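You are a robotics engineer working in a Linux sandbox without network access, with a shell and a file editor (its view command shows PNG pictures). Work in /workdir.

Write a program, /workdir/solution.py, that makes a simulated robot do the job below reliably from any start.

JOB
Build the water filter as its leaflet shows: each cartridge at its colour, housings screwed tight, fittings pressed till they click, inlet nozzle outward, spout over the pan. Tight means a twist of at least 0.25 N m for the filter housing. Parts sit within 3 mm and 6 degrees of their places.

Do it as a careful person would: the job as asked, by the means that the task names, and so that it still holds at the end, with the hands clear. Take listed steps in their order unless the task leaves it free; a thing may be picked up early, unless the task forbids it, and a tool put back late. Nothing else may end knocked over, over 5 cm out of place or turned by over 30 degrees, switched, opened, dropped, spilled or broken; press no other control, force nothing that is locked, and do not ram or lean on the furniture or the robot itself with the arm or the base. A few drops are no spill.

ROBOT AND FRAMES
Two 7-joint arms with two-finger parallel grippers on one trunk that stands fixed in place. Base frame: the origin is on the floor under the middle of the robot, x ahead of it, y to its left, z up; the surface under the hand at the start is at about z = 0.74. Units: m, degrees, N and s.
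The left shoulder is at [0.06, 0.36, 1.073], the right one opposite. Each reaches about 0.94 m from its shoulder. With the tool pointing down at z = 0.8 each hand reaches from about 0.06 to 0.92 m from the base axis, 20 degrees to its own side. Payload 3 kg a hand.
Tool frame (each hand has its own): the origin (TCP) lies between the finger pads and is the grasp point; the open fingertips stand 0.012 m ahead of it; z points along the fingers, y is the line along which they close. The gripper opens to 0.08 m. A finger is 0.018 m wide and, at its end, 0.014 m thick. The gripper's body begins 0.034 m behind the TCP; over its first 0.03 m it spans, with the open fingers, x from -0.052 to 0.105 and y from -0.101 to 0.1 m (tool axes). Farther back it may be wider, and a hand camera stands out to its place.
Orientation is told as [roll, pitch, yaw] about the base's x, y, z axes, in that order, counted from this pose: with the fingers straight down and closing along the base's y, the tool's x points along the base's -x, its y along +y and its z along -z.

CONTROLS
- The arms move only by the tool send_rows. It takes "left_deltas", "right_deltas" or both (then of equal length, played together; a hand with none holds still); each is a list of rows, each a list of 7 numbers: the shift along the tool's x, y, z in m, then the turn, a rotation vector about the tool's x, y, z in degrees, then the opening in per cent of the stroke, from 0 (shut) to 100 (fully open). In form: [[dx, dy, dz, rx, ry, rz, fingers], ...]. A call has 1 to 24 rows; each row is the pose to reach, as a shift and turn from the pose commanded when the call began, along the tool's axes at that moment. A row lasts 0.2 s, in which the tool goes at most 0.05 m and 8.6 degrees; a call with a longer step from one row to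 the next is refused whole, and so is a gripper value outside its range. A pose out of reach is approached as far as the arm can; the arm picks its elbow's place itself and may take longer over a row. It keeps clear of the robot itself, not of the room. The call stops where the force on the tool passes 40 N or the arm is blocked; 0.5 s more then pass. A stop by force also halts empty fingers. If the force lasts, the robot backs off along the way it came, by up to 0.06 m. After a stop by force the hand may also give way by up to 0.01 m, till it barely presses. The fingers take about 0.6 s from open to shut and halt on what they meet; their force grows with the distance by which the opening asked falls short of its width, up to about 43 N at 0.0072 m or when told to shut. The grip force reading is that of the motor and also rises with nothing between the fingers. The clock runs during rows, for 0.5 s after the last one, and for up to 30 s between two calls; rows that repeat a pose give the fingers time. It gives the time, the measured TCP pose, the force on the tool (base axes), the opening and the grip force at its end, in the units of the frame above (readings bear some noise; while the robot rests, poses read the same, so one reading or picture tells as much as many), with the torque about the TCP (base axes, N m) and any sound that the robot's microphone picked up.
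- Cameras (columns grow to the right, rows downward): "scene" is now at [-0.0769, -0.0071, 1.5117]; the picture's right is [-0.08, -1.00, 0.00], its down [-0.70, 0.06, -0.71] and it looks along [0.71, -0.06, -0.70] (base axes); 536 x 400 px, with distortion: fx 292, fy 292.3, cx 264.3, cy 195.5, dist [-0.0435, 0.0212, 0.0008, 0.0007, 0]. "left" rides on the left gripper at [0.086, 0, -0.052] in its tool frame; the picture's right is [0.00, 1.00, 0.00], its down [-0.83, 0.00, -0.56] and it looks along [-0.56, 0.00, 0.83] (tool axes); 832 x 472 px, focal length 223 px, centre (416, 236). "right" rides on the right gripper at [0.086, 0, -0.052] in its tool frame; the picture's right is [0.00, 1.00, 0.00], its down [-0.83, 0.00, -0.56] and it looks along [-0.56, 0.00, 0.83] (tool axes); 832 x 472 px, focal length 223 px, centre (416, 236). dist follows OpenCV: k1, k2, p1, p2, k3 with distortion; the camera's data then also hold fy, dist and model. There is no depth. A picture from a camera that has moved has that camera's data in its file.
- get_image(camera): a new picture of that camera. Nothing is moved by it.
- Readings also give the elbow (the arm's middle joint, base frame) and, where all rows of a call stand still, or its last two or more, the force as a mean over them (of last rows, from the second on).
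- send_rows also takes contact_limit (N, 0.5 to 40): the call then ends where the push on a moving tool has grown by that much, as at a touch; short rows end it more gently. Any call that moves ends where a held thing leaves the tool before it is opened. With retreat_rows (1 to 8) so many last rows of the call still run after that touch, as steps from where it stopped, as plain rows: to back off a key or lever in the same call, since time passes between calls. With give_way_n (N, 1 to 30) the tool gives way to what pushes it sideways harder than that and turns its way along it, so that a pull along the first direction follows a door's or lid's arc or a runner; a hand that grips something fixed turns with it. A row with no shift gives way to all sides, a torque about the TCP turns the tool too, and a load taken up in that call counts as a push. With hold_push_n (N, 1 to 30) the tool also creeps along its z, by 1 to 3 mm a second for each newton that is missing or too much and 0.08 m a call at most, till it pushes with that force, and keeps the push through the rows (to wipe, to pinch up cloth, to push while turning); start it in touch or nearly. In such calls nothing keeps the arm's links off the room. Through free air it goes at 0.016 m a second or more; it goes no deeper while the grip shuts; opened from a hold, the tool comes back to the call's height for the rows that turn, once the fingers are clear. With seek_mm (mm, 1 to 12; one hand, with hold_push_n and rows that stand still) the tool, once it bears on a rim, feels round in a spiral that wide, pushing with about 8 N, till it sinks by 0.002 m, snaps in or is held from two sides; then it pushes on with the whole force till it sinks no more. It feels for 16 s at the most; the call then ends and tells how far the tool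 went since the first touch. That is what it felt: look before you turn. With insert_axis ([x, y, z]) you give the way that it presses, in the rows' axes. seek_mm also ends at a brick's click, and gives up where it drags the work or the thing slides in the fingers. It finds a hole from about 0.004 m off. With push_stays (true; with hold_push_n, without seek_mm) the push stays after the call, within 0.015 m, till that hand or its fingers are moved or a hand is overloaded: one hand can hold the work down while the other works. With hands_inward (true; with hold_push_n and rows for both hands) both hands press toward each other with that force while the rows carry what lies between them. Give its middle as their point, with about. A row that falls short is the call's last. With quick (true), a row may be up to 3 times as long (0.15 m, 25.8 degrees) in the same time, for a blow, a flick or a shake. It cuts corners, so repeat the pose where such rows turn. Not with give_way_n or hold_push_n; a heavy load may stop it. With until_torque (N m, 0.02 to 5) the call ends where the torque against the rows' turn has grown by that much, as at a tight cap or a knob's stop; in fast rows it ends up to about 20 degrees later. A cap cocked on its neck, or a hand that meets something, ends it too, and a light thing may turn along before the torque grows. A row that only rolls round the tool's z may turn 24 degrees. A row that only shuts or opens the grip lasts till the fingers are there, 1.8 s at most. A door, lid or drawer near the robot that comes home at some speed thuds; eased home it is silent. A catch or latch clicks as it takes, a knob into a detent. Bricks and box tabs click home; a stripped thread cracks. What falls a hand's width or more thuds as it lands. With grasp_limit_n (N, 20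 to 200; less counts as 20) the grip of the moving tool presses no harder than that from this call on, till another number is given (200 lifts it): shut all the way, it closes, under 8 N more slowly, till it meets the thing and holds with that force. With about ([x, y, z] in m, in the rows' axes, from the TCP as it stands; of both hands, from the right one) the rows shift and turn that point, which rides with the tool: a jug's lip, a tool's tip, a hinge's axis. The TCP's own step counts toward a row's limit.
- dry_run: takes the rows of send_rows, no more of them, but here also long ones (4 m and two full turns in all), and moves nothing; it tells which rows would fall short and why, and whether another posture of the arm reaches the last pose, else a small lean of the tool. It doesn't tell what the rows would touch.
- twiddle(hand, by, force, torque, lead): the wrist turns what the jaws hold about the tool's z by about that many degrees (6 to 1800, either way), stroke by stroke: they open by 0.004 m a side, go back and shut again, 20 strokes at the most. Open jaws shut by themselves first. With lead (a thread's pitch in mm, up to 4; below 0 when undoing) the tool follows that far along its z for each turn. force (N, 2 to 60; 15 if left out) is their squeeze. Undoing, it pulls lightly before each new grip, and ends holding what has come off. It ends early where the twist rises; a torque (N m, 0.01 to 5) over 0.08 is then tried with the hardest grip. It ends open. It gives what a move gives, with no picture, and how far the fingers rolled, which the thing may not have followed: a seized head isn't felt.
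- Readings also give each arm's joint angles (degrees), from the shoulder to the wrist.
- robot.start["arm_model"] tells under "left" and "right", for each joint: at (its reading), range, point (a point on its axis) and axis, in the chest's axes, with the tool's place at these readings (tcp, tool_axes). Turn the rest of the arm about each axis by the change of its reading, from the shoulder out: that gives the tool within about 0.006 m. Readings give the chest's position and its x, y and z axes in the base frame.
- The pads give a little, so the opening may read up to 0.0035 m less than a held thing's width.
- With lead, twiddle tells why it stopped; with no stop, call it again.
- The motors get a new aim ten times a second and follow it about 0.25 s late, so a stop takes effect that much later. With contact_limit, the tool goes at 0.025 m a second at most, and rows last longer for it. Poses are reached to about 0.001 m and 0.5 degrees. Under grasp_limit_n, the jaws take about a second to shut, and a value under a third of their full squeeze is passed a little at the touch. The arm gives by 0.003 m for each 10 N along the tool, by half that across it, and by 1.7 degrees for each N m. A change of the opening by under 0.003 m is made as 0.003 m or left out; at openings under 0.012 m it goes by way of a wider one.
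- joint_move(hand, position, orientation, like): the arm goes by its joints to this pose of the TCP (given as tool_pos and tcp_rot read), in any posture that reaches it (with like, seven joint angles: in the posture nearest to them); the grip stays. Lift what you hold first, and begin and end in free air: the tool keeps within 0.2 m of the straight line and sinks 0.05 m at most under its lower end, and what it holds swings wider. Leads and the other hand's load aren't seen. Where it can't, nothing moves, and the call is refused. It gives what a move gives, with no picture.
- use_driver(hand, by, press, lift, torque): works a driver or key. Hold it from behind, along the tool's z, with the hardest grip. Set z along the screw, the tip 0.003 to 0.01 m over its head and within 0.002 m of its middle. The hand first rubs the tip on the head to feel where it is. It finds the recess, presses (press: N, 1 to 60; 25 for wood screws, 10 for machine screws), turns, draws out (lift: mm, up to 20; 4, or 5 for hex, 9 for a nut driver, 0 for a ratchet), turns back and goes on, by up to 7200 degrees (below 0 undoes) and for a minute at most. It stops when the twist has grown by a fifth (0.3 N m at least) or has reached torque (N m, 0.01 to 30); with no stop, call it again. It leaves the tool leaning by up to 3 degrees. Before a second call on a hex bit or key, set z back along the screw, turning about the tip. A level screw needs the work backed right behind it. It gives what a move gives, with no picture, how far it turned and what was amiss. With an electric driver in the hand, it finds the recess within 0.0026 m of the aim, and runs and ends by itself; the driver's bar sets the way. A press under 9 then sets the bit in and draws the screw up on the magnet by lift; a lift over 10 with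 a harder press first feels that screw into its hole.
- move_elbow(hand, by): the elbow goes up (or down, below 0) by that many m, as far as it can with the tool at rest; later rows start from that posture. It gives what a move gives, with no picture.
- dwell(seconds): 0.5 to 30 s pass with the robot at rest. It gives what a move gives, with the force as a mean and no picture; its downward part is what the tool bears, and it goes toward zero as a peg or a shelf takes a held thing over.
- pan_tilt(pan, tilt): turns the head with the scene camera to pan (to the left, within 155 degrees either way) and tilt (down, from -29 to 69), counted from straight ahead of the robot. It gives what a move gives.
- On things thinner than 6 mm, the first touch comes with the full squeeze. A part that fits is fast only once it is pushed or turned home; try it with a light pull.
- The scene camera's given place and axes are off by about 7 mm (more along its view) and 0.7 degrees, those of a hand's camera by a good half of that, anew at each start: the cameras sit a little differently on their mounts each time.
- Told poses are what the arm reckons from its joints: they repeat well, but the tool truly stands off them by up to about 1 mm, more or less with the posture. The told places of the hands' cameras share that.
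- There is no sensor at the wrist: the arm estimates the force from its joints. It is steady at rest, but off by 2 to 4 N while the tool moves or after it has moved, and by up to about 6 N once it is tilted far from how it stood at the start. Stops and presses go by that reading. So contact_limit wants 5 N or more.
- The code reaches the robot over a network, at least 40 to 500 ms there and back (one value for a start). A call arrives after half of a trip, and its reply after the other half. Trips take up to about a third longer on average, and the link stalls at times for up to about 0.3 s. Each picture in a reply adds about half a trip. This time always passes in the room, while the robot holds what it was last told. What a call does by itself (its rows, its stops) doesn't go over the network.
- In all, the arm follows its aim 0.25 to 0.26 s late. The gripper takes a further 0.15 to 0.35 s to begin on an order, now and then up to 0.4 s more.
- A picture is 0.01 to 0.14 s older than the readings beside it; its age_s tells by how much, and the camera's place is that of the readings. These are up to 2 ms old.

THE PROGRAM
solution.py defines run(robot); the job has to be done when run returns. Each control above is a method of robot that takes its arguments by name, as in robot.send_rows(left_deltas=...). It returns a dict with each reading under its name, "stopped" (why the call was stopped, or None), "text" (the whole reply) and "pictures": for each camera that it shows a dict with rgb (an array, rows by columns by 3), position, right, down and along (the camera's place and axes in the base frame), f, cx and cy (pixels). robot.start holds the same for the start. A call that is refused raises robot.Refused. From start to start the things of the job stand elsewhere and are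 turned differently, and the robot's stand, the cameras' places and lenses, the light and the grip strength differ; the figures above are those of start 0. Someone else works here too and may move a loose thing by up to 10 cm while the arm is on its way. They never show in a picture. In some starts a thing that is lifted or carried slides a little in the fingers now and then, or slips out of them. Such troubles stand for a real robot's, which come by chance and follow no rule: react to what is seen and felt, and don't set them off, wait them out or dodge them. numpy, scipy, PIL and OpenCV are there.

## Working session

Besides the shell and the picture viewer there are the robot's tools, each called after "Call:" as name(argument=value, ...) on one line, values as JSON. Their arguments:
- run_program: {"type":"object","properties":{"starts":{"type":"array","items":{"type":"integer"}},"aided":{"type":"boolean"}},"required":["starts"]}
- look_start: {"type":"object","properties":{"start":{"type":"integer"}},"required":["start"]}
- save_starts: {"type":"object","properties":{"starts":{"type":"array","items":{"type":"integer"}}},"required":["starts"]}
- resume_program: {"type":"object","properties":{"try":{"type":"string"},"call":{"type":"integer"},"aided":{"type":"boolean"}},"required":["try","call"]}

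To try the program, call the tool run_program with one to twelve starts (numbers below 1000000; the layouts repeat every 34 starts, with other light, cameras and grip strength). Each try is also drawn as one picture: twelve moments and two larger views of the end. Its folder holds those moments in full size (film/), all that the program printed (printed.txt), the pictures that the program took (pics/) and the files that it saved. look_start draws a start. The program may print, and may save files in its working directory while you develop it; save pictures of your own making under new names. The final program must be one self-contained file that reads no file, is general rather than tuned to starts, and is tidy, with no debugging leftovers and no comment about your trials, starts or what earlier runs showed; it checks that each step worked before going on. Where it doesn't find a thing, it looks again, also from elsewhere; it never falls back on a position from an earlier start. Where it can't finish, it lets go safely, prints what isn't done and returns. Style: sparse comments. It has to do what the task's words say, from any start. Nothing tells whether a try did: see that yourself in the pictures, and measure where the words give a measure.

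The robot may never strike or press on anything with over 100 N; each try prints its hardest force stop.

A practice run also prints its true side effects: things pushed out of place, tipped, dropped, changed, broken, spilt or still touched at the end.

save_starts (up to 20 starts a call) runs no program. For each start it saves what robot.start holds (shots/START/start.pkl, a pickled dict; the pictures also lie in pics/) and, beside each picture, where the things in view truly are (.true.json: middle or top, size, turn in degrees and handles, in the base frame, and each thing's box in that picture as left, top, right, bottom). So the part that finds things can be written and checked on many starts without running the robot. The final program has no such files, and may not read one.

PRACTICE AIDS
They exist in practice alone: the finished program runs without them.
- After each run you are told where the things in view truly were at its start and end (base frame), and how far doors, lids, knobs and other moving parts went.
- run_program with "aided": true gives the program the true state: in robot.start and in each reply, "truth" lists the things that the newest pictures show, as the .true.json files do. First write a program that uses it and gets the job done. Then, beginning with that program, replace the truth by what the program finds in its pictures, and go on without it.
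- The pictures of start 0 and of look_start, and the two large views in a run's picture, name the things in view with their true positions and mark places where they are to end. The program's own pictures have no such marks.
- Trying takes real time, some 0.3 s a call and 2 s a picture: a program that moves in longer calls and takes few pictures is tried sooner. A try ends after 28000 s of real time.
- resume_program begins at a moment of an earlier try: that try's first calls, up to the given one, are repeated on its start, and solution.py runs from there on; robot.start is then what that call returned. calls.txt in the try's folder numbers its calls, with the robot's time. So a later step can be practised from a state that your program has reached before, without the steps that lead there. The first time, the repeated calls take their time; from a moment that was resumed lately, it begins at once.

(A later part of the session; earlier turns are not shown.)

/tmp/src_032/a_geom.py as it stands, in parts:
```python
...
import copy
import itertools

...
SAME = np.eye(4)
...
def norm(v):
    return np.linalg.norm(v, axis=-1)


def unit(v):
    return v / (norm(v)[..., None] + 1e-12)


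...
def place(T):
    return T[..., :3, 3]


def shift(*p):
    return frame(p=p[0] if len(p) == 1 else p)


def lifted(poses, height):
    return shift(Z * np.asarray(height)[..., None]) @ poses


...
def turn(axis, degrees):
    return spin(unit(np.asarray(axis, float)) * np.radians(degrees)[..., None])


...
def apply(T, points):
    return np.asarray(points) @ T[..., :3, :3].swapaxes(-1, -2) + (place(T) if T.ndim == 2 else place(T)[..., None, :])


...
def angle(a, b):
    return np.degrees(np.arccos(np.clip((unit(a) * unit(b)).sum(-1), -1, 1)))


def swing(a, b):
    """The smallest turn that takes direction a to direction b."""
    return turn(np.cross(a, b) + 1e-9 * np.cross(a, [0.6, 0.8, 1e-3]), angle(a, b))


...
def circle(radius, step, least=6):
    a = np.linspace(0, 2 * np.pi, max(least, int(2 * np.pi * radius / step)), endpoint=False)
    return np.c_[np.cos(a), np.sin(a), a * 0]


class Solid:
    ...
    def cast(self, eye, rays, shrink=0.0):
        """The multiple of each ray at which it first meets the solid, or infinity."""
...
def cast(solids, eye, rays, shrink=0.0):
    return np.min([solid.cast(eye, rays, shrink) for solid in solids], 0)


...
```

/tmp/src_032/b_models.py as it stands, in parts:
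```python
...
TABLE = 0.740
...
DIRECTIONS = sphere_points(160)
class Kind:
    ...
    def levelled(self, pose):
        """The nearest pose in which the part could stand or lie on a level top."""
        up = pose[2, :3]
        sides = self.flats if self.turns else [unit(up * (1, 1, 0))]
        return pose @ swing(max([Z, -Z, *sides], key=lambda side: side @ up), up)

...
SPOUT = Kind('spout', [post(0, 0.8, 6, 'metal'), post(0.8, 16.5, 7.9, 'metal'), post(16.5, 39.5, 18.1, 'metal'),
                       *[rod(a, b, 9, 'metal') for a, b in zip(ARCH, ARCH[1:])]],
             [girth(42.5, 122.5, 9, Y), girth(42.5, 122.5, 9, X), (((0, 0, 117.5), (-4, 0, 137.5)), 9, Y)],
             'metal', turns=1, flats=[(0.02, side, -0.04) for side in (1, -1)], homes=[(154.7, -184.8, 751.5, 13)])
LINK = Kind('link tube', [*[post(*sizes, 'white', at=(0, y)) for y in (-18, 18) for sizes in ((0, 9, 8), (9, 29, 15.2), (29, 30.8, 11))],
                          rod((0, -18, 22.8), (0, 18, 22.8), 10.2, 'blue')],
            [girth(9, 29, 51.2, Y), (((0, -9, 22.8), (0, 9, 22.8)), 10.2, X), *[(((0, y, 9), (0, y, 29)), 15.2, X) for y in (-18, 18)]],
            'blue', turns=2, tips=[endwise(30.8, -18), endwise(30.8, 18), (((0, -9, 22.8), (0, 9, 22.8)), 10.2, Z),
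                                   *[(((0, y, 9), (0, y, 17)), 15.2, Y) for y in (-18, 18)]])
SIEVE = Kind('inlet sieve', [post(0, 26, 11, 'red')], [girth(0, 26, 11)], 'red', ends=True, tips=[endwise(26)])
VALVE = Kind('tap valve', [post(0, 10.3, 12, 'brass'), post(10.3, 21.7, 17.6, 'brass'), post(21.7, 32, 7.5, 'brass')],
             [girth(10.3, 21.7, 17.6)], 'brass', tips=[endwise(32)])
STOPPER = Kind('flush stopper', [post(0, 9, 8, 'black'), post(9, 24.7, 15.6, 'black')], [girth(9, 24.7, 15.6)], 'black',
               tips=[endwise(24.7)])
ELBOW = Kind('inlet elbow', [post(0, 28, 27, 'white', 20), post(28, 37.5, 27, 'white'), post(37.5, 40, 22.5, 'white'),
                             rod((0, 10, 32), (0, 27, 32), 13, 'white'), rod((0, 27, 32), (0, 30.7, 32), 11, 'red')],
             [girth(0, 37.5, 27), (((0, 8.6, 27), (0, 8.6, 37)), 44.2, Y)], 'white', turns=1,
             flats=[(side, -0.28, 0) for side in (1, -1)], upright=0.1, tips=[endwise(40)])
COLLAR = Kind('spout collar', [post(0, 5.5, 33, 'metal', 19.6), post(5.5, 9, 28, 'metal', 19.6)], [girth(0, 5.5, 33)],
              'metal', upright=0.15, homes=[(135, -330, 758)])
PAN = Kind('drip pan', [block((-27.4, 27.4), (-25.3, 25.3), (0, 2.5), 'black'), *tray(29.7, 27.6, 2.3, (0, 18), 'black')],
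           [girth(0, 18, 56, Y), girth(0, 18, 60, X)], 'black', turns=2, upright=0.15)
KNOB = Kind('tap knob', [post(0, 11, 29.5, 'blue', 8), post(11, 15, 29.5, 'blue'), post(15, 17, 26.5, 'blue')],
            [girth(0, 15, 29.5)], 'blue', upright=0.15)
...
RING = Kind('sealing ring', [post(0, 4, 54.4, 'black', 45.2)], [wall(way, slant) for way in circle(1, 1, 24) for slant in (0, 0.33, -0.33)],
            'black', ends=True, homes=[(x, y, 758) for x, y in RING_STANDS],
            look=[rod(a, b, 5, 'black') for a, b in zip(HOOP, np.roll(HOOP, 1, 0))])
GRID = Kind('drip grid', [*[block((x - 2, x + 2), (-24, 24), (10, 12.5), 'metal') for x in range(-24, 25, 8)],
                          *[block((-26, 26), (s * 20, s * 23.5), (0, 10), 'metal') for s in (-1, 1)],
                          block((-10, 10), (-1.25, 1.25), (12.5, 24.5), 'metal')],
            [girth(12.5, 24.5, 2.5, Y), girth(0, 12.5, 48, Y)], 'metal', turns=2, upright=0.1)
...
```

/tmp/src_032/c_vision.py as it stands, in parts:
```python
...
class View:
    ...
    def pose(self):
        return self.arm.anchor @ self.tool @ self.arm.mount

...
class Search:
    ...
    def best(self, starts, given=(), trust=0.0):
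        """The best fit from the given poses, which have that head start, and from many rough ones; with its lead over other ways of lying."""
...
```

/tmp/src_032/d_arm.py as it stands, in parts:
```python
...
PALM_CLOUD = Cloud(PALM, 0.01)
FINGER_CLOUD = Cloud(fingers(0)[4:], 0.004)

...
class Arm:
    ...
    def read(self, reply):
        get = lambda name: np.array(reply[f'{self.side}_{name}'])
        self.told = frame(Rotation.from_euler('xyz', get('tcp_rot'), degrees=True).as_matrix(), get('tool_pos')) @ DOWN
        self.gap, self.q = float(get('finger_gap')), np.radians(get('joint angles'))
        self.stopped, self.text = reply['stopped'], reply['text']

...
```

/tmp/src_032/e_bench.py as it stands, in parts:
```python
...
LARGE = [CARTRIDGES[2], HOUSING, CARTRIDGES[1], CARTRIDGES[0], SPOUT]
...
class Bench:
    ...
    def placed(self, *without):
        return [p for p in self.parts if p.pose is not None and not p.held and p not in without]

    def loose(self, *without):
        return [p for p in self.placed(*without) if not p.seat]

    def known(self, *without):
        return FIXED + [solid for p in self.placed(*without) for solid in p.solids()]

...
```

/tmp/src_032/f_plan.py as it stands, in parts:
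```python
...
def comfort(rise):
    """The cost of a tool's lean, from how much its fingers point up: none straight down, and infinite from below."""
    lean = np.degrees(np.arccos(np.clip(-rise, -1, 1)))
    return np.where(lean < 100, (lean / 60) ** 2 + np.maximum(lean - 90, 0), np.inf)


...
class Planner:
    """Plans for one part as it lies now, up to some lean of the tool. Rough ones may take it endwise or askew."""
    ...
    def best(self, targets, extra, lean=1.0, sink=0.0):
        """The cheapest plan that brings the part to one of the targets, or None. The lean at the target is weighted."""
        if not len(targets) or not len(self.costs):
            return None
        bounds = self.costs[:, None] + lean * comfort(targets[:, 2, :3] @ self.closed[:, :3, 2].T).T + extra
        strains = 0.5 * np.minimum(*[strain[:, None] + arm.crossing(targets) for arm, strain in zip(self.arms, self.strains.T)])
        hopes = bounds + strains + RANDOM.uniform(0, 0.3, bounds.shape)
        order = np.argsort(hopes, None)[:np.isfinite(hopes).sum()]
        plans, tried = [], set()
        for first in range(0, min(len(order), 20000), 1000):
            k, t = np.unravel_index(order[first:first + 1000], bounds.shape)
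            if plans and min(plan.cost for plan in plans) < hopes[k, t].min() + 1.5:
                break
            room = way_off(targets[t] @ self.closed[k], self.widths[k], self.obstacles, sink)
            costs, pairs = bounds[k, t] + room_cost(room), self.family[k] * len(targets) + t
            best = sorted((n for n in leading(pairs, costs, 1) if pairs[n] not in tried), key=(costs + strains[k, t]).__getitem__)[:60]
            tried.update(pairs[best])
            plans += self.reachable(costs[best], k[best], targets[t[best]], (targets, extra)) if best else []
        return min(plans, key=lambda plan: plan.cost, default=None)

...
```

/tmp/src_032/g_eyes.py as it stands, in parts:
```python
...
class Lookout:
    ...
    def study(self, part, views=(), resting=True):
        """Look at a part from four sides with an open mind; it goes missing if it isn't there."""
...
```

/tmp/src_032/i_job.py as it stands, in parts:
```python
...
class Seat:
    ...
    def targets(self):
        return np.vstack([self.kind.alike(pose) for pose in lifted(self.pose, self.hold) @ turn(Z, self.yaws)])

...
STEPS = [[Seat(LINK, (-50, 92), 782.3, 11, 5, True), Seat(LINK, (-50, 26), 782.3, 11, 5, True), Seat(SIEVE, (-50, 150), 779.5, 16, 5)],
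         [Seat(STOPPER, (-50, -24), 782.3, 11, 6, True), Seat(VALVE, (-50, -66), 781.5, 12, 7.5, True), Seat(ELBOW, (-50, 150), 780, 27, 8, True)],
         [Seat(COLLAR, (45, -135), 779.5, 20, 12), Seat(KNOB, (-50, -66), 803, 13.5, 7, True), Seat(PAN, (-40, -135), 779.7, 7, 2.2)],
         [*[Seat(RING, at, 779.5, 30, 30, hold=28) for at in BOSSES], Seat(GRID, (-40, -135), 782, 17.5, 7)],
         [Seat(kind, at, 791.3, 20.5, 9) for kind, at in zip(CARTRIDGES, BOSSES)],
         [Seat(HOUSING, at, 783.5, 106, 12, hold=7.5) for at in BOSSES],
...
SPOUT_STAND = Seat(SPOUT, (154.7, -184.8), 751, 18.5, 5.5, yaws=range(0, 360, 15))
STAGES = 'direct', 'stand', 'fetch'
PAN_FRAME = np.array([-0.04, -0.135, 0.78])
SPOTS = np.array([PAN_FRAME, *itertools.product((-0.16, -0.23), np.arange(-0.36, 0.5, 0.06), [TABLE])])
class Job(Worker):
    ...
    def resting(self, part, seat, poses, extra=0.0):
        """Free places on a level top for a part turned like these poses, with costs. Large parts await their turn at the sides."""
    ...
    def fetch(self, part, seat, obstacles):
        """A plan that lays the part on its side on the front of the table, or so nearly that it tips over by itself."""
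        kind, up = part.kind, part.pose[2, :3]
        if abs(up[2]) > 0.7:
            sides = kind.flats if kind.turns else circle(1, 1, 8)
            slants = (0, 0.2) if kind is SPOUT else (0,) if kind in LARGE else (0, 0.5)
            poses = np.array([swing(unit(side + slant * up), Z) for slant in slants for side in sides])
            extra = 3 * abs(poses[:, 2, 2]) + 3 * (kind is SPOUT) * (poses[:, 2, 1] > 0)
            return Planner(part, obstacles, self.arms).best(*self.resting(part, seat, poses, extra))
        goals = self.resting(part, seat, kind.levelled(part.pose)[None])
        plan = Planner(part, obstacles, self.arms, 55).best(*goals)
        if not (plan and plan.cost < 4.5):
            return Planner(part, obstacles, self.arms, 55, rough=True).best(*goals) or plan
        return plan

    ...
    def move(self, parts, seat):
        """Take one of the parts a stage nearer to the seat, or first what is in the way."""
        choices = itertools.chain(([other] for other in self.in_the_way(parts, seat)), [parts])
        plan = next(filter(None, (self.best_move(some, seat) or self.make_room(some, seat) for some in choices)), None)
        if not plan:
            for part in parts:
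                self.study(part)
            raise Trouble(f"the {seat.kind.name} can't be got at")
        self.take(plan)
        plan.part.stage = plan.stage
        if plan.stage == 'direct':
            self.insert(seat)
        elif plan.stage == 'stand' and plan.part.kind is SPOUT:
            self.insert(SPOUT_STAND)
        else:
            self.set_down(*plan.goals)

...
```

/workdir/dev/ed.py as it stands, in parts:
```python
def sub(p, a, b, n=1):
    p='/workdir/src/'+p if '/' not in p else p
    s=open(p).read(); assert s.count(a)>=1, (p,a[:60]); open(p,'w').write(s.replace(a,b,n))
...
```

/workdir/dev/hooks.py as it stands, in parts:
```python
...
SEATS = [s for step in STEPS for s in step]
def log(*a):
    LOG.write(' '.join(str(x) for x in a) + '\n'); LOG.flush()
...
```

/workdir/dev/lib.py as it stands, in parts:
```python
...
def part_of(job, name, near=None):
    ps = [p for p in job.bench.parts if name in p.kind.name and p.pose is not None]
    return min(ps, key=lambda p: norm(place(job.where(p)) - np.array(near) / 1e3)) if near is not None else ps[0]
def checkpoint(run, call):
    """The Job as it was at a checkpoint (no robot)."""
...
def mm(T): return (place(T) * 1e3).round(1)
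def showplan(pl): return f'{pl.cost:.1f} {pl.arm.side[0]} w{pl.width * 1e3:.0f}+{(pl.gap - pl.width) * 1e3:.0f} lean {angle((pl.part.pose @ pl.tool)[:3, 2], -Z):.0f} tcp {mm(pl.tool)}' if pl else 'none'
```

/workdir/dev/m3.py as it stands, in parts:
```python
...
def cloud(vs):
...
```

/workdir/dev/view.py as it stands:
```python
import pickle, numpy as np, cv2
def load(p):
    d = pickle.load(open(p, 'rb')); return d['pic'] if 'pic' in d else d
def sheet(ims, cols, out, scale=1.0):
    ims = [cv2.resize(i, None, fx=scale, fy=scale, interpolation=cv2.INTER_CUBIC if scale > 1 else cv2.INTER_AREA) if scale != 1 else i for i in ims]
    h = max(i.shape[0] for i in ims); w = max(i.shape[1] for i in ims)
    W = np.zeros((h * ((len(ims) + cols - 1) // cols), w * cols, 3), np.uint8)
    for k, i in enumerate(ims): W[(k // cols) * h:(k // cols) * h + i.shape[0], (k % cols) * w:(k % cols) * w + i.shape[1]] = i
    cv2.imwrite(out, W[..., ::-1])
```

```bash
cd /workdir; ls runs/032_start21/ck* | tr '\n' ' ' | sed 's#runs/032_start21/##g'; cat > dev/t24.py <<'EOF'
from lib import *
job = checkpoint('032_start21', 534)
p = part_of(job, 'stopper'); seat = STEPS[1][0]; obs = job.bench.known(p)
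print(p.pose.round(4), p.stage, len(p.failed))
kind, up = p.kind, p.pose[2,:3]
sides = circle(1,1,8); poses = np.array([swing(unit(side + slant * up), Z) for slant in (0,0.5) for side in sides])
extra = 3*abs(poses[:,2,2])
T, c = job.resting(p, seat, poses, extra); print(len(T), np.unique(place(T)[:, :2].round(2), axis=0))
t=time.time(); P = Planner(p, obs, job.arms); print(len(P.costs), time.time()-t)
lean = angle((p.pose @ P.tools)[:, :3, 2], -Z); print(np.unique(lean.round(), return_counts=True))
t=time.time(); print(showplan(P.best(T, c)), time.time()-t)
bounds = P.costs[:, None] + comfort(T[:, 2, :3] @ P.closed[:, :3, 2].T).T + c
print(bounds.shape, np.isfinite(bounds).sum(), np.sort(bounds, None)[[0, 1000, 20000, 100000]])
EOF
dev/py dev/t24.py
```

```text
ck0040.pkl ck0074.pkl ck0107.pkl ck0140.pkl ck0176.pkl ck0203.pkl ck0228.pkl ck0290.pkl ck0328.pkl ck0360.pkl ck0392.pkl ck0417.pkl ck0474.pkl ck0496.pkl ck0534.pkl ck0549.pkl ck0565.pkl ck0580.pkl ck0594.pkl ck0680.pkl ck0701.pkl ck0722.pkl ck0769.pkl ck0839.pkl ck0850.pkl ck0881.pkl ck0914.pkl ck0943.pkl ck0949.pkl ck0964.pkl ck0979.pkl ck1066.pkl ck1087.pkl ck1102.pkl ck1119.pkl ck1151.pkl ck1213.pkl ck1237.pkl ck1303.pkl ck1333.pkl ck1365.pkl ck1401.pkl ck1441.pkl ck1477.pkl ck1512.pkl ck1546.pkl ck1579.pkl ck1613.pkl ck1619.pkl ck1652.pkl ck1664.pkl ck1698.pkl ck1710.pkl ck1753.pkl ck1764.pkl ck1793.pkl [[-0.129 -0.992 -0.    -0.139]
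 [-0.992  0.129  0.     0.069]
 [-0.     0.    -1.     0.752]
 [ 0.     0.     0.     1.   ]] None 0
3072 [[-0.16 -0.06]
 [-0.16  0.  ]
 [-0.16  0.06]
 [-0.16  0.12]]
967 3.623636484146118
(array([ 0., 15., 30., 45.]), array([141, 379, 322, 125]))
none 2.6312286853790283
(967, 3072) 2495616 [1.864 2.319 3.033 3.633]
```

```bash
cd /workdir; cat dev/dry.py; sed -n 150,238p src/a_geom.py
```

```text
import sys,os; sys.path.insert(0,'/workdir/dev'); os.makedirs('/tmp/dry',exist_ok=True); os.chdir('/tmp/dry')
import pickle,time
exec(open(os.environ.get('SOL','/workdir/solution.py')).read())
class R: pass
_reach=Planner.reachable
def reachable(self,costs,chosen,targets,goals):
    out=[]
    plans=_reach(self,costs,chosen,targets,goals)
    for pl in plans: pl.target=min([t for t,k in zip(targets,chosen) if np.array_equal(self.tools[k],pl.tool)],key=lambda t:comfort((t@pl.closed)[2,2]))
    return plans
Planner.reachable=reachable
for s in map(int,sys.argv[1:]):
    LOG=open(f'log{s}.txt','w'); out=[]; t0=time.time()
    r=R(); r.start=pickle.load(open(f'/workdir/shots/{s}/start.pkl','rb')); job=Job(r)
    for a in job.arms: a.anchor=pickle.load(open(f'/workdir/dev/cache/cal{s}{a.side[0].upper()}.pkl','rb'))[1]
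    for p,(n,T) in zip(job.bench.parts,pickle.load(open(f'/workdir/dev/cache/inv{s}.pkl','rb'))):
        if T is None: T=p.kind.standing(-230,480,740)
        p.pose=T
        for h in p.kind.homes:
            if norm(place(h)-place(T))<0.01: p.pose=frame((p.kind.levelled(T))[:3,:3],[*place(T)[:2],h[2,3]])
    def take(pl):
        job.plan=pl; out.append(f"{pl.stage[0].upper()}:{pl.part.kind.name.split()[0 if 'cart' in pl.part.kind.name or 'link' in pl.part.kind.name else -1][:5]} {pl.cost:.0f}{pl.arm.side[0]} {angle((pl.part.pose@pl.tool)[:3,2],-Z):.0f}/{angle((pl.target@pl.closed)[:3,2],-Z):.0f}")
        if len(out)>45: raise KeyboardInterrupt
    def insert(seat): job.plan.part.pose=job.plan.target if seat is SPOUT_STAND else seat.pose; job.plan.part.fast=True
    def set_down(T,e): job.plan.part.pose=job.plan.target
    def stop(*a): out.append('STUCK'); raise KeyboardInterrupt
    job.take,job.insert,job.set_down,job.recover,job.search=take,insert,set_down,stop,stop
    _S['start']=None; job.review=lambda seat: None
    try: job.build()
    except KeyboardInterrupt: pass
    print(f'#{s} done {sum(bool(p.seat) for p in job.bench.parts)} moves {len(out)} {time.time()-t0:.0f}s',', '.join(out),flush=True)
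                points.append(ring * radius + Z * end * self.half[2])
                along.append(np.cross(Z, ring))
            o, t = self.local(eye), spread(self.half[2], step)
            for side in (-1, 1):
                a = np.arctan2(o[1], o[0]) + side * np.arccos(min(1, self.half[0] / (np.hypot(o[0], o[1]) + 1e-9)))
                points.append(np.c_[t * 0 + np.cos(a), t * 0 + np.sin(a), t] * self.half)
                along.append(np.tile(Z, (len(t), 1)))
        else:
            for k, u, v in itertools.product(range(3), (-1, 1), (-1, 1)):
                t = spread(self.half[k], step)
                points.append(np.roll(np.c_[t, t * 0 + u, t * 0 + v], k, 1) * self.half)
                along.append(np.tile(np.eye(3)[k], (len(t), 1)))
        return apply(self.pose, np.vstack(points)), np.vstack(along) @ self.pose[:3, :3].T

    def patches(self, step):
        """Middles of small pieces of the surface, and their outward areas."""
        points, areas, (a, _, h) = [], [], self.half
        if self.is_round:
            heights = spread(h, step) * h
            for (radius, side), z in itertools.product(((a, 1), (self.bore, -1))[:1 + bool(self.bore)], heights):
                ring = circle(radius, step)
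                points.append(ring * radius + Z * z)
                areas.append(ring * side * 4 * np.pi * radius * h / len(ring) / len(heights))
            radii = (a + self.bore) / 2 + spread((a - self.bore) / 2, step) * (a - self.bore) / 2
            for radius, end in itertools.product(radii, (-1, 1)):
                ring = circle(radius, step, 3)
                points.append(ring * radius + Z * end * h)
                areas.append(ring * 0 + Z * end * 2 * np.pi * radius * (a - self.bore) / len(ring) / len(radii))
        else:
            for k, end in itertools.product(range(3), (-1, 1)):
                _, b, c = np.roll(self.half, -k)
                face = np.roll(list(itertools.product([end], spread(b, step), spread(c, step))), k, 1)
                points.append(face * self.half)
                areas.append(face * 0 + np.eye(3)[k] * end * 4 * b * c / len(face))
        return apply(self.pose, np.vstack(points)), np.vstack(areas) @ self.pose[:3, :3].T


def rod(a, b, diameter, colour='', bore=0.0):
    a, b = np.array(a) / 1e3, np.array(b) / 1e3
    half = diameter / 2e3, diameter / 2e3, norm(b - a) / 2
    return Solid(shift((a + b) / 2) @ swing(Z, unit(b - a)), half, colour, True, bore / 2e3)


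def post(z0, z1, diameter, colour='', bore=0.0, at=(0, 0)):
    return rod((*at, z0), (*at, z1), diameter, colour, bore)


def block(xs, ys, zs, colour=''):
    bounds = np.array([xs, ys, zs]) / 1e3
    return Solid(shift(bounds.mean(1)), abs(bounds[:, 1] - bounds[:, 0]) / 2, colour)


def moved(T, solids):
    return [solid.moved(T) for solid in solids]


def distance(solids, points):
    return np.min([solid.distance(points) for solid in solids], 0)


def cast(solids, eye, rays, shrink=0.0):
    return np.min([solid.cast(eye, rays, shrink) for solid in solids], 0)


class Cloud:
    """Points all over some solids, in small groups, for testing many poses against obstacles at once."""

    def __init__(self, solids, step):
        points = np.vstack([p for s in solids for p in (s.patches(step)[0], s.outline(X, step)[0])])
        self.points = points[distance(solids, points) > -1e-4]
        groups = [self.points]
        while len(groups[0]) > 24:
            groups = [half for g in groups for half in np.array_split(g[g[:, np.ptp(g, axis=0).argmax()].argsort()], 2)]
        self.groups = np.array([np.resize(g, groups[0].shape) for g in groups])
        self.middles = self.groups.mean(1)
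        self.radii = norm(self.groups - self.middles[:, None]).max(1)

    def clearance(self, poses, obstacles, cap=0.02):
        """The least distance to the obstacles at each pose; it is exact up to cap, unless they overlap by far."""
        poses = poses.reshape(-1, 4, 4)
        if len(poses) > 3000:
            return np.concatenate([self.clearance(poses[k:k + 3000], obstacles, cap) for k in range(0, len(poses), 3000)])
        least, size = np.full(len(poses), cap), norm(self.points).max()
        for solid in obstacles:
            near = np.flatnonzero((solid.distance(place(poses)) < size + least) & (least > min(cap, 0) - 0.002))
            if len(near):
                n, g = np.nonzero(solid.distance(apply(poses[near], self.middles)) < self.radii + least[near, None])
                np.minimum.at(least, near[n], solid.distance(apply(poses[near[n]], self.groups[g])).min(1))
        return least
```

```bash
cd /workdir; sed -n 1,30p src/a_geom.py; cat > dev/x1.py <<'EOF'
from ed import sub, span
sub('d_arm.py', '''FINGER_CLOUD = ''', '''PALM_CORNERS = PALM_CLOUD.points[np.unique((PALM_CLOUD.points @ DIRECTIONS[::4].T).argmax(0))]
FINGER_CLOUD = ''')
sub('f_plan.py', '''        strains = 0.5 * np.minimum(''', '''        bounds[self.lowest(targets) < TABLE] = np.inf
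        strains = 0.5 * np.minimum(''')
sub('f_plan.py', '''    def reachable(self''', '''    def lowest(self, targets):
        """The height of the hand's lowest corner, for each grip at each target."""
        tips = [np.outer(self.widths / 2 + 0.0175, side) + (x, 0, 0.012) for x in (-0.009, 0.009) for side in (Y, -Y)]
        corners = [apply(self.closed, corner.reshape(-1, 1, 3))[:, 0] for corner in (*tips, *PALM_CORNERS)]
        return functools.reduce(np.minimum, (corner @ targets[:, 2, :3].T for corner in corners)) + targets[:, 2, 3]

    def reachable(self''')
sub('a_geom.py', 'import itertools', 'import functools\nimport itertools')
EOF
dev/py dev/x1.py; dev/py dev/t24.py | tail -3
cat > dev/drop.py <<'EOF'
"""drop.py seed n [kinds] : parts dropped at random; does the planner get them to their seats?"""
from lib import *
import re
seed, n = int(sys.argv[1]), int(sys.argv[2]); only = sys.argv[3:]
rng = np.random.default_rng(seed); SEATS = [s for step in STEPS for s in step]
_reach = Planner.reachable
def reachable(self, costs, chosen, targets, goals):
    plans = _reach(self, costs, chosen, targets, goals)
    for pl in plans: pl.target = min([t for t, k in zip(targets, chosen) if np.array_equal(self.tools[k], pl.tool)], key=lambda t: comfort((t @ pl.closed)[2, 2]))
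    return plans
Planner.reachable = reachable
runs = sorted(os.path.basename(d) for d in glob.glob('/workdir/runs/03[12]_start*') if 'CUT' not in open(d + '/log.txt').read())
def state(run, k):
    for f in sorted(glob.glob(f'/workdir/runs/{run}/ck*.pkl')):
        d = pickle.load(open(f, 'rb'))
        if all(j in d['done'] for j in range(k)) and k not in d['done'] and all(p['pose'] is not None for p in d['parts']): return int(f[-8:-4])
def case(run, k, T=None):
    c = state(run, k)
    if c is None: return
    job = checkpoint(run, c); seat = SEATS[k]; kind = seat.kind
    part = next(p for p in job.bench.loose() if p.kind is kind); rest = [p for p in job.bench.loose(part) if p.kind is kind]
    part.failed, part.stage, part.fast = [], None, False
    known = job.bench.known(part)
    for _ in range(3000 * (T is None)):
        way = rng.choice(['up', 'down', 'lie', 'lie'] if kind not in (RING, COLLAR, PAN, GRID, KNOB) else ['up', 'down', 'down', 'lie'][:1 if kind is RING else 3 if kind is COLLAR else 4])
        if kind is SPOUT: way = 'lie'
        R = SAME if way == 'up' else turn(X, 180) if way == 'down' else swing(kind.flats[rng.integers(len(kind.flats))], Z)
        P = turn(Z, rng.uniform(0, 360)) @ R
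        at = np.array([rng.uniform(-0.25, 0.2), rng.uniform(-0.4, 0.4), 0.95]) if rng.random() < 0.5 else np.array([rng.uniform(-0.12, 0.1), rng.uniform(-0.2, 0.2), 0.95])
        P = shift(at) @ P; pts = apply(P, kind.cloud.points)
        drop = cast(known, pts, -Z); P = lifted(P, -drop.min()); low = apply(P, kind.cloud.points)[:, 2].min()
        mid = cast(known, place(P)[None] * (1, 1, 0) + Z * 0.95, -Z)[0]
        if min(abs(low - z) for z in (0.74, 0.749, 0.78)) < 0.0006 and abs(0.95 - mid - low) < 0.001: T = P; break
    if T is None: return
    part.pose = T; out = []; t0 = time.time()
    head = f"{run} c{c} k{k} {kind.name} {mm(T)} tilt {angle(T[:3, 2], Z):.0f} az {np.degrees(np.arctan2(T[1, 2], T[0, 2])):.0f}:"
    def take(pl):
        job.plan = pl; out.append(f"{pl.stage[0].upper()}:{pl.part.kind.name.split()[-1][:5]} {pl.cost:.0f}{pl.arm.side[0]} {angle((pl.part.pose @ pl.tool)[:3, 2], -Z):.0f}/{angle((pl.target @ pl.closed)[:3, 2], -Z):.0f}")
        if len(out) > 7: out.append('LOOP'); raise KeyboardInterrupt
    def insert(s):
        job.plan.part.pose = job.plan.target
        if s is not SPOUT_STAND: raise KeyboardInterrupt
    def set_down(*a):
        p = job.plan.part; P = p.kind.levelled(job.plan.target) if abs(job.plan.target[2, 2]) > 0.95 else job.plan.target @ swing(max(p.kind.flats if p.kind.turns else [unit(job.plan.target[2, :3] * (1, 1, 0))], key=lambda s: s @ job.plan.target[2, :3]), job.plan.target[2, :3])
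        p.pose = lifted(P, -cast(job.bench.known(p), apply(lifted(P, 0.01), p.kind.cloud.points), -Z).min() + 0.01)
    job.take, job.insert, job.set_down, job.study = take, insert, set_down, lambda p: None
    try:
        while True: job.move([part], seat)
    except KeyboardInterrupt: pass
    except Trouble:
        out.append('STUCK')
    if out[-1] in ('STUCK', 'LOOP'): pickle.dump((run, k, T), open(f'/tmp/drop_{seed}_{len(glob.glob(f"/tmp/drop_{seed}_*"))}.pkl', 'wb')); out.append(f'#{seed}_{len(glob.glob(f"/tmp/drop_{seed}_*")) - 1}')
    print(head, ', '.join(out), f'{time.time() - t0:.0f}s', flush=True)
if n == 0:
    for name in only: case(*pickle.load(open(f'/tmp/drop_{name}.pkl', 'rb')))
ks = [k for k in (0, 1, 2, 3, 4, 5, 6, 7, 8, 10, 12, 13, 15, 16, 18, 19) if not only or any(o in SEATS[k].kind.name for o in only)]
for i in range(n): case(rng.choice(runs), ks[i % len(ks)])
EOF
(timeout 560 dev/py dev/drop.py 1 400 > /tmp/d1.txt 2>&1 &) ; timeout 560 dev/py dev/drop.py 2 400 > /tmp/d2.txt 2>&1; cat /tmp/d1.txt /tmp/d2.txt | sort -k3,3V | cut -c1-190
```

```text
import collections
import contextlib
import copy
import itertools

import cv2
import numpy as np
from scipy import ndimage
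from scipy.spatial.transform import Rotation

# Geometry. Poses are 4x4 matrices, single or stacked; shapes are written in mm and held in m.

X, Y, Z = np.eye(3)
SAME = np.eye(4)
RANDOM = np.random.default_rng(0)


def norm(v):
    return np.linalg.norm(v, axis=-1)


def unit(v):
    return v / (norm(v)[..., None] + 1e-12)


def frame(R=np.eye(3), p=(0, 0, 0)):
    T = np.tile(SAME, np.broadcast_shapes(np.shape(R)[:-2], np.shape(p)[:-1]) + (1, 1))
    T[..., :3, :3], T[..., :3, 3] = R, p
    return T

(array([ 0., 15., 30., 45.]), array([141, 379, 322, 125]))
4.9 l w16+16 lean 45 tcp [ 1.5  1.3 -6.3] 0.6889536380767822
(967, 3072) 2495616 [1.864 2.319 3.033 3.633]
031_start25 c40 k0 link tube [ 10.1 -74.5 795.7] tilt 180 az -170: F:tube 12r 45/18, D:tube 4l 15/75 15s
031_start25 c40 k0 link tube [-110.   180.   755.4] tilt 0 az 0: D:tube 0l 0/0 2s
031_start28 c40 k0 link tube [-196.9 -111.8  747.6] tilt 90 az -22: D:tube 5r 8/82 2s
032_start21 c40 k0 link tube [-132.   200.3  747.6] tilt 90 az 145: D:tube 5l 15/75 2s
032_start29 c41 k0 link tube [-200.6   34.7  747.6] tilt 90 az -140: D:tube 4r 15/75 1s
032_start30 c40 k0 link tube [ -72.8 -290.2  756.6] tilt 90 az 71: D:tube 5r 15/75 2s
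032_start31 c40 k0 link tube [-126.3  125.9  747.6] tilt 90 az 68: F:tube 11l 0/0, D:tube 4r 15/75 11s
031_start24 c104 k1 link tube [ 91.6  89.9 764.4] tilt 0 az 0: S:tube 5l 0/0, D:tube 1r 0/0 8s
031_start24 c104 k1 link tube [-131.  -169.3  755.4] tilt 0 az 0: D:tube 0r 0/0 2s
031_start27 c75 k1 link tube [-17.5  74.8 795.7] tilt 0 az 0: D:tube 0l 0/0 2s
031_start28 c71 k1 link tube [-175.5 -302.9  747.6] tilt 90 az -13: S:tube 8r 23/67, D:tube 0r 0/0 6s
032_start23 c104 k1 link tube [-131.1  372.8  755.4] tilt 180 az -161: F:tube 12l 45/18, S:tube 9r 8/82, D:tube 0r 0/0 13s
032_start31 c102 k1 link tube [-175.   332.4  747.6] tilt 90 az -52: S:tube 8l 45/45, D:tube 0r 0/0 6s
032_start32 c72 k1 link tube [ 172.7 -260.5  756.6] tilt 90 az -101: S:tube 8r 23/67, D:tube 0r 0/0 5s
031_start27 c172 k2 inlet sieve [186.5  12.9 753. ] tilt 180 az 10: D:sieve 2l 30/30 2s
032_start21 c203 k2 inlet sieve [ 62.5  -0.8 785.5] tilt 90 az 141: D:sieve 7l 0/90 3s
032_start21 c203 k2 inlet sieve [ 77.8  83.2 785.5] tilt 90 az -43: D:sieve 6l 21/75 3s
032_start26 c209 k2 inlet sieve [  13.4 -186.4  762. ] tilt 0 az 0: D:sieve 3r 15/15 2s
032_start32 c237 k2 inlet sieve [-134.   211.5  745.5] tilt 90 az -159: D:sieve 7l 0/90 1s
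032_start32 c237 k2 inlet sieve [-87.5  43.  762. ] tilt 180 az -177: D:sieve 3l 0/0 2s
032_start33 c196 k2 inlet sieve [ 73.6 216.5 762. ] tilt 180 az -14: D:sieve 4l 15/15 1s
031_start19 c226 k3 flush stopper [ 121.8 -350.5  761.4] tilt 0 az 0: D:stopp 1r 0/0 3s
031_start24 c254 k3 flush stopper [ 74.1 -84.4 792.4] tilt 180 az -89: F:stopp 12l 45/18, D:stopp 4l 15/75 33s
032_start15 c206 k3 flush stopper [-106.3  135.   752.4] tilt 0 az 0: D:stopp 1l 0/0 3s
032_start21 c328 k3 flush stopper [ 10.3 106.4 792.4] tilt 0 az 0: D:stopp 1l 0/0 6s
032_start22 c324 k3 flush stopper [  -6.8 -173.4  787.8] tilt 90 az -129: D:stopp 4r 40/52 3s
032_start22 c324 k3 flush stopper [ 14.9 166.9 792.4] tilt 180 az 134: F:stopp 12r 45/18, D:stopp 5l 23/67 27s
032_start26 c264 k3 flush stopper [  1.6  53.  792.7] tilt 0 az 0: D:stopp 1r 0/0 6s
031_start20 c429 k4 tap valve [-221.9  113.1  756. ] tilt 180 az 100: F:valve 11l 45/18, D:valve 5l 8/82 35s
031_start27 c395 k4 tap valve [ -45.7 -147.1  796. ] tilt 0 az 0: D:valve 1r 0/0 9s
031_start27 c395 k4 tap valve [ -84.4 -205.4  765. ] tilt 0 az 0: D:valve 2r 0/0 14s
032_start23 c544 k4 tap valve [  62.  -322.4  757.8] tilt 90 az 159: F:valve 10r 7/7, D:valve 5r 7/82 14s
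032_start30 c313 k4 tap valve [-168.5   83.   756. ] tilt 180 az -19: F:valve 12l 45/18, D:valve 5r 8/82 35s
032_start32 c366 k4 tap valve [ 71.4 371.4 757.8] tilt 90 az 167: S:cartr 5l 0/0, D:valve 6l 52/38 9s
031_start19 c372 k5 inlet elbow [ 63.8 -87.2 793.4] tilt 90 az -112: F:elbow 11r 15/15, D:elbow 7r 21/75 13s
031_start20 c463 k5 inlet elbow [  78.9 -160.9  793.5] tilt 90 az 124: D:elbow 7l 54/38 8s
031_start24 c397 k5 inlet elbow [-116.7  341.7  753.6] tilt 90 az 4: S:elbow 8l 30/60, D:elbow 0l 0/0 13s
031_start24 c397 k5 inlet elbow [-199.1  -27.3  753.6] tilt 90 az -120: D:elbow 8l 17/82 4s
032_start26 c463 k5 inlet elbow [ 65.2 200.9 769. ] tilt 0 az 0: D:elbow 1l 15/15 2s
032_start32 c430 k5 inlet elbow [  78.5 -313.9  762.6] tilt 90 az 133: F:elbow 12r 15/15, D:elbow 7r 27/67 11s
031_start19 c547 k6 spout collar [  95.8 -230.7  753.5] tilt 0 az 0: D:colla 6r 15/15 1s
032_start15 c428 k6 spout collar [-108.4   17.5  744.5] tilt 180 az 58: F:colla 13l 45/18, STUCK, #2_0 21s
032_start21 c1213 k6 spout collar [  76.1 -156.   784.5] tilt 0 az 0: D:colla 6l 15/15 1s
032_start29 c470 k6 spout collar [-245.6  262.   744.5] tilt 0 az 0: D:colla 5l 0/0 2s
032_start30 c479 k6 spout collar [ 101.3 -383.9  753.5] tilt 180 az -83: F:colla 14r 30/35, STUCK, #1_0 16s
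032_start33 c416 k6 spout collar [-112.9  123.   744.5] tilt 0 az 0: D:colla 5l 0/0 2s
031_start19 c583 k7 tap knob [-166.8  225.   748.5] tilt 180 az 133: F:knob 11l 45/18, D:knob 2l 52/38 37s
032_start23 c660 k7 tap knob [-210.8 -103.6  754.6] tilt 90 az 89: D:knob 2r 52/38 5s
032_start30 c548 k7 tap knob [-21.9 -72.6 788.5] tilt 180 az -69: F:knob 12l 30/35, D:knob 3r 23/67 37s
032_start31 c451 k7 tap knob [ -71.7 -395.3  757.5] tilt 0 az 0: D:knob 5r 15/15 1s
032_start32 c540 k7 tap knob [ -84.  -190.4  763.6] tilt 90 az 61: D:knob 4r 15/75 6s
031_start20 c595 k8 drip pan [ 78.7 146.8 809.7] tilt 90 az -16: F:pan 9l 0/0, D:pan 5r 67/23 9s
031_start28 c536 k8 drip pan [-176.3  317.1  749. ] tilt 180 az -119: F:pan 11l 45/18, STUCK, #2_1 14s
032_start26 c660 k8 drip pan [  -5.3 -243.   758. ] tilt 180 az -158: F:pan 11r 30/33, D:pan 4r 67/23 9s
032_start31 c479 k8 drip pan [-153.6 -259.5  749. ] tilt 180 az 139: F:pan 11r 30/33, S:pan 7r 38/52, D:pan 1r 0/0 12s
032_start32 c569 k8 drip pan [-175.2 -178.3  749. ] tilt 0 az 0: D:pan 1r 0/0 1s
031_start25 c544 k10 sealing ring [-161.9 -347.4  742. ] tilt 0 az 0: D:ring 6r 0/0 5s
031_start27 c774 k10 sealing ring [-218.9 -328.1  742. ] tilt 0 az 0: D:ring 6r 0/0 7s
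032_start21 c1401 k10 sealing ring [-154.9 -289.7  742. ] tilt 0 az 0: D:ring 6l 0/0 7s
032_start30 c645 k10 sealing ring [-162.2 -389.2  742. ] tilt 0 az 0: D:ring 6r 0/0 6s
032_start30 c645 k10 sealing ring [-217.1 -193.8  742. ] tilt 0 az 0: D:ring 6r 0/0 8s
031_start24 c737 k12 drip grid [ -0.6  -1.4 806. ] tilt 90 az 46: D:grid 3l 52/38 5s
031_start25 c619 k12 drip grid [  12.2 -237.5  761.2] tilt 180 az -5: F:grid 11r 30/33, D:grid 5r 15/75 8s
032_start22 c841 k12 drip grid [-223.7  112.   752.2] tilt 180 az -89: F:grid 11l 30/33, D:grid 3l 52/38 10s
032_start30 c716 k12 drip grid [109.6  91.9 775. ] tilt 90 az -9: F:grid 10l 15/15, D:grid 3r 52/38 8s
032_start33 c650 k12 drip grid [ 64.7  90.6 792.2] tilt 180 az 74: F:grid 13r 15/48, D:grid 6r 0/90 10s
032_start22 c876 k13 sediment cartridge [ 76.5 -12.9 827.5] tilt 0 az 0: D:cartr 1l 0/0 10s
032_start26 c879 k13 sediment cartridge [-200.6 -237.4  755.8] tilt 90 az -19: D:cartr 2r 37/53 7s
032_start32 c748 k13 sediment cartridge [ 97.6 185.4 796.5] tilt 180 az 66: D:cartr 0l 0/0 16s
032_start32 c748 k13 sediment cartridge [-228.1  125.6  755.8] tilt 90 az 88: D:cartr 2l 37/53 12s
032_start33 c684 k13 sediment cartridge [-127.7   61.1  787.5] tilt 0 az 0: D:cartr 1l 0/0 16s
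031_start19 c863 k15 mineral cartridge [121.  196.8 796.5] tilt 180 az 6: D:cartr 1l 0/0 16s
031_start24 c841 k15 mineral cartridge [-210.4 -279.4  787.5] tilt 0 az 0: D:cartr 1r 0/0 18s
032_start15 c748 k15 mineral cartridge [  9.5 377.4 796.5] tilt 180 az 23: D:cartr 1l 0/0 18s
032_start15 c748 k15 mineral cartridge [-183.2  339.2  787.5] tilt 180 az -11: D:cartr 1l 0/0 15s
032_start22 c947 k15 mineral cartridge [-143.5 -371.9  787.5] tilt 0 az 0: D:cartr 1r 0/0 8s
031_start19 c909 k16 filter housing [  95.4 -288.3  809.5] tilt 180 az 116: F:housi 11r 60/33, D:housi 2l 23/68 35s
031_start20 c907 k16 filter housing [-129.7  186.9  800.5] tilt 180 az 10: F:housi 11l 45/47, D:housi 2l 15/75 61s
032_start29 c831 k16 filter housing [-229.8  294.8  767.7] tilt 90 az 13: D:housi 2l 52/38 7s
032_start30 c859 k16 filter housing [-15.  -16.8 840.8] tilt 180 az -2: F:housi 11r 75/21, D:housi 2l 45/45 69s
032_start32 c870 k16 filter housing [-154.2 -293.8  767.7] tilt 90 az -152: D:housi 3r 45/45 10s
031_start25 c867 k18 filter housing [-204.8  -18.7  767.7] tilt 90 az -139: D:housi 3r 15/75 14s
032_start21 c1710 k18 filter housing [-120.4  153.9  800.5] tilt 180 az -158: F:housi 11l 75/21, D:housi 3l 54/38 65s
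032_start21 c1710 k18 filter housing [-168.3  190.5  767.7] tilt 90 az -76: D:housi 3l 27/67 10s
032_start22 c1082 k18 filter housing [-216.2  370.3  800.5] tilt 180 az -168: F:housi 11l 75/21, D:housi 2l 53/38 43s
032_start33 c887 k18 filter housing [-174.4 -340.   767.7] tilt 90 az -73: D:housi 3r 30/60 5s
031_start20 c1092 k19 spout [-181.9 -230.6  748.8] tilt 92 az -123: S:spout 8r 32/60, D:spout 1r 4/4 5s
031_start27 c1151 k19 spout [-163.7   29.6  748.8] tilt 92 az -75: S:spout 8r 3/90, D:spout 2r 4/4 6s
032_start15 c941 k19 spout [-208.7 -232.   748.8] tilt 92 az 130: S:spout 8r 32/60, D:spout 1l 15/15 5s
032_start23 c1140 k19 spout [100.6 270.  757.8] tilt 92 az -83: F:spout 10l 5/5, S:spout 8r 32/60, D:spout 1r 4/4 13s
032_start33 c937 k19 spout [-187.8  200.3  748.8] tilt 92 az 3: S:spout 8l 32/60, D:spout 1r 4/4 5s
```

```bash
cd /workdir; cat > dev/x1.py <<'EOF'
from ed import sub, span
sub('i_job.py', '''            slants = (0, 0.2) if kind is SPOUT else (0,) if kind in LARGE else (0, 0.5)
            poses = np.array([swing(unit(side + slant * up), Z) for slant in slants for side in sides])
''', '''            poses = np.array([swing(unit(side + slant * (Z if kind is COLLAR else up)), Z)
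                              for slant in SLANTS.get(kind, (0,)) for side in sides])
''')
sub('i_job.py', '''PAN_FRAME = ''', '''# How far short of lying a part may be let go of, as a slope. Slim parts tip onto their sides, and the collar onto its foot.
SLANTS = {SPOUT: (0, 0.2), COLLAR: (0.45, 0.7), **dict.fromkeys((LINK, SIEVE, STOPPER, VALVE, ELBOW), (0, 0.5))}
PAN_FRAME = ''')
sub('i_job.py', '''            for part in parts:
                self.study(part)
            raise''', '''            for part in parts:
                part.stage = None
                self.study(part)
            raise''')
EOF
dev/py dev/x1.py
python - <<'EOF'
import re
s=open('/workdir/dev/drop.py').read()
s=s.replace("if abs(job.plan.target[2, 2]) > 0.95 else","if abs(job.plan.target[2, 2]) > (0.3 if p.kind is COLLAR else 0.95) else")
s=s.replace("P = p.kind.levelled(job.plan.target) if","P = job.plan.target @ swing(Z * np.sign(job.plan.target[2, 2]), job.plan.target[2, :3]) if")
s=s.replace("""        while True: job.move([part], seat)
""","""        while True:
            try: job.move([part], seat)
            except Trouble:
                if out and out[-1] == '-' or not out: raise
                out.append('-')
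""")
open('/workdir/dev/drop.py','w').write(s)
EOF
(timeout 500 dev/py dev/drop.py 3 400 collar pan grid knob > /tmp/d1.txt 2>&1 &) ; dev/py dev/drop.py 9 0 1_0 2_0 2_1; timeout 400 dev/py dev/drop.py 4 400 spout ring link > /tmp/d2.txt 2>&1; cat /tmp/d1.txt /tmp/d2.txt | sort -k3,3V | grep -v "tilt 0 az 0: D" | cut -c1-190
```

```text
032_start30 c479 k6 spout collar [ 101.3 -383.9  753.5] tilt 180 az -83: STUCK, #9_0 6s
032_start15 c428 k6 spout collar [-108.4   17.5  744.5] tilt 180 az 58: STUCK, #9_1 14s
031_start28 c536 k8 drip pan [-176.3  317.1  749. ] tilt 180 az -119: F:pan 12l 30/60, -, F:pan 9r 7/8, S:pan 7l 38/52, D:pan 1r 0/0 24s
031_start25 c40 k0 link tube [-111.7  245.6  755.4] tilt 180 az -125: F:tube 12l 45/18, D:tube 5r 0/90 10s
031_start28 c40 k0 link tube [  25.1 -166.1  787.6] tilt 90 az -77: D:tube 5r 0/90 2s
032_start29 c41 k0 link tube [ 23.3 -98.8 787.6] tilt 90 az -9: F:tube 11r 0/0, D:tube 4r 15/75 16s
032_start22 c106 k1 link tube [ -0.3 160.9 787.6] tilt 90 az 63: F:tube 12l 0/0, S:tube 9l 15/75, D:tube 0r 0/0 7s
032_start30 c74 k1 link tube [-12.5 173.2 787.6] tilt 90 az -116: S:tube 9r 23/67, D:tube 0r 0/0 5s
031_start19 c547 k6 spout collar [  41.9 -304.5  753.5] tilt 180 az 162: STUCK, #3_6 24s
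031_start19 c547 k6 spout collar [ 24.  163.9 784.5] tilt 180 az -116: S:cartr 5l 0/0, S:cartr 5l 0/0, F:colla 18l 75/42, D:colla 4r 0/0 279s
031_start20 c534 k6 spout collar [-199.4  134.1  744.5] tilt 180 az 48: STUCK, #4_0 52s
032_start15 c428 k6 spout collar [  76.6 -112.4  784.5] tilt 180 az 33: STUCK, #3_3 32s
032_start22 c623 k6 spout collar [-196.5 -330.6  744.5] tilt 180 az 169: STUCK, #3_2 45s
032_start23 c622 k6 spout collar [-152.5 -314.9  744.5] tilt 180 az 143: STUCK, #3_7 36s
032_start30 c479 k6 spout collar [-25.3  34.7 784.5] tilt 180 az 51: STUCK, #3_0 27s
032_start31 c415 k6 spout collar [-231.8 -100.3  744.5] tilt 180 az -71: STUCK, #3_4 33s
031_start20 c568 k7 tap knob [115.1  90.  763.6] tilt 90 az 24: D:knob 3l 8/82 2s
031_start25 c401 k7 tap knob [ 53.3  67.4 794.8] tilt 90 az 69: D:knob 2l 45/45 6s
031_start25 c401 k7 tap knob [-197.6  225.4  748.5] tilt 180 az -67: F:knob 14l 30/60, D:knob 6r 33/60 28s
031_start27 c576 k7 tap knob [ 105.2 -339.9  757.5] tilt 180 az 83: F:knob 17r 45/45, D:knob 3l 23/67 18s
032_start21 c1303 k7 tap knob [  59.  -303.1  763.6] tilt 90 az 137: D:knob 6l 21/75 3s
032_start31 c451 k7 tap knob [ 52.9  -7.9 788.5] tilt 180 az 151: F:knob 14r 30/60, D:knob 3l 15/75 29s
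032_start31 c451 k7 tap knob [-76.4  -1.9 794.8] tilt 90 az -172: D:knob 2l 45/45 8s
031_start19 c611 k8 drip pan [  -5.8 -265.6  758. ] tilt 180 az -131: F:pan 11r 30/60, S:pan 7r 38/52, D:pan 1r 0/0 11s
031_start19 c611 k8 drip pan [ -35. -255.  758.] tilt 180 az 79: F:pan 11r 30/60, D:pan 5r 68/23 8s
031_start28 c536 k8 drip pan [  -5.1 -166.4  809.7] tilt 90 az -171: S:pan 7r 45/45, D:pan 1r 0/0 6s
032_start15 c498 k8 drip pan [-156.8 -363.4  749. ] tilt 180 az 87: F:pan 11r 30/60, D:pan 5r 68/23 6s
032_start21 c1333 k8 drip pan [-225.1 -212.1  749. ] tilt 180 az -48: F:pan 11r 30/60, D:pan 4l 68/23 7s
032_start21 c1333 k8 drip pan [-28.3 -12.2 809.7] tilt 90 az -14: D:pan 5l 45/45 2s
032_start23 c689 k8 drip pan [ 169.3 -204.9  778.7] tilt 90 az 120: F:spout 11r 31/51, S:pan 7r 38/52, D:pan 1r 0/0 15s
032_start23 c689 k8 drip pan [-105.7 -195.7  769.7] tilt 90 az 11: D:pan 5r 23/67 2s
032_start26 c660 k8 drip pan [-165.6  231.3  749. ] tilt 0 az 0: S:pan 6l 15/15, D:pan 1r 0/0 4s
032_start32 c569 k8 drip pan [ -34.1 -282.9  758. ] tilt 180 az -144: F:pan 11r 30/60, S:pan 7r 38/52, D:pan 1r 0/0 13s
031_start19 c755 k12 drip grid [  7.  160.6 792.2] tilt 180 az 116: F:grid 13r 30/60, D:grid 6r 0/90 7s
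031_start20 c739 k12 drip grid [ 147.6 -301.4  761.2] tilt 180 az -152: F:grid 11r 30/60, D:grid 8r 15/75 7s
031_start20 c739 k12 drip grid [-153.8  286.9  752.2] tilt 180 az -59: F:grid 12l 30/60, -, F:grid 9l 7/8, D:grid 3r 53/38 24s
031_start27 c848 k12 drip grid [-109.1   21.3  752.2] tilt 180 az 5: STUCK, #3_5 3s
032_start15 c643 k12 drip grid [-168.9   24.5  766. ] tilt 90 az 6: D:grid 4l 30/60 3s
032_start21 c1477 k12 drip grid [-156.4  171.3  752.2] tilt 180 az -150: F:grid 16l 15/75, D:grid 6l 8/82 6s
032_start31 c634 k12 drip grid [-148.7   29.1  752.2] tilt 0 az 0: STUCK, #3_1 2s
031_start24 c1033 k19 spout [-173.2 -222.9  748.8] tilt 92 az -103: D:spout 4r 32/60 2s
032_start22 c1130 k19 spout [ 90.8 299.7 757.8] tilt 92 az -167: S:spout 10l 47/45, D:spout 1r 4/4 6s
```

```bash
cd /workdir; cat > dev/t25.py <<'EOF'
from lib import *
SEATS = [s for step in STEPS for s in step]
def load(name):
    run, k, T = pickle.load(open(f'/tmp/drop_{name}.pkl', 'rb'))
    for f in sorted(glob.glob(f'/workdir/runs/{run}/ck*.pkl')):
        d = pickle.load(open(f, 'rb'))
        if all(j in d['done'] for j in range(k)) and k not in d['done'] and all(p['pose'] is not None for p in d['parts']): break
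    job = checkpoint(run, int(f[-8:-4])); seat = SEATS[k]; p = next(p for p in job.bench.loose() if p.kind is seat.kind); p.pose = T; p.failed, p.stage = [], None
    return job, seat, p
if __name__ == '__main__':
  for name in sys.argv[1:]:
    job, seat, p = load(name); obs = job.bench.known(p); print(name, p.kind.name, mm(p.pose))
    P = Planner(p, obs, job.arms); print(' grips', len(P.costs))
    if len(P.costs): print(np.unique(angle((p.pose @ P.tools)[:, :3, 2], -Z).round(), return_counts=True))
    print([ (q.kind.name, mm(q.pose)) for q in job.bench.placed(p) if norm(place(q.pose) - place(p.pose)) < 0.12])
    old = Planner.reachable
    def r(self, costs, chosen, targets, goals):
        pl = old(self, costs, chosen, targets, goals); print('  reachable', len(costs), len(pl), np.unique(angle((targets @ self.closed[chosen])[:, :3, 2], -Z).round())); return pl
    Planner.reachable = r
    for st in STAGES: print(st, showplan(getattr(job, st)(p, seat, obs)))
    Planner.reachable = old
EOF
ls /tmp/drop_*; dev/py dev/t25.py 3_1 3_5 3_4 2>&1 | cut -c1-250
```

```text
/tmp/drop_1_0.pkl
/tmp/drop_2_0.pkl
/tmp/drop_2_1.pkl
/tmp/drop_3_0.pkl
/tmp/drop_3_1.pkl
/tmp/drop_3_2.pkl
/tmp/drop_3_3.pkl
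/tmp/drop_3_4.pkl
/tmp/drop_3_5.pkl
/tmp/drop_3_6.pkl
/tmp/drop_3_7.pkl
/tmp/drop_4_0.pkl
/tmp/drop_9_0.pkl
/tmp/drop_9_1.pkl
3_1 drip grid [-148.7   29.1  752.2]
 grips 0
[('link tube', array([-50. ,  26. , 797.7])), ('flush stopper', array([-50. , -24. , 794.7]))]
direct none
stand none
fetch none
3_5 drip grid [-109.1   21.3  752.2]
 grips 0
[('link tube', array([-50. ,  26. , 797.7])), ('link tube', array([-50. ,  92. , 797.7])), ('tap valve', array([-50. , -66. , 797.5])), ('flush stopper', array([-50. , -24. , 794.7]))]
direct none
stand none
fetch none
3_4 spout collar [-231.8 -100.3  744.5]
 grips 2061
(array([ 0., 15., 30., 45.]), array([480, 960, 441, 180]))
[('drip pan', array([-219.4, -185.6,  749. ]))]
direct none
stand none
fetch none
```

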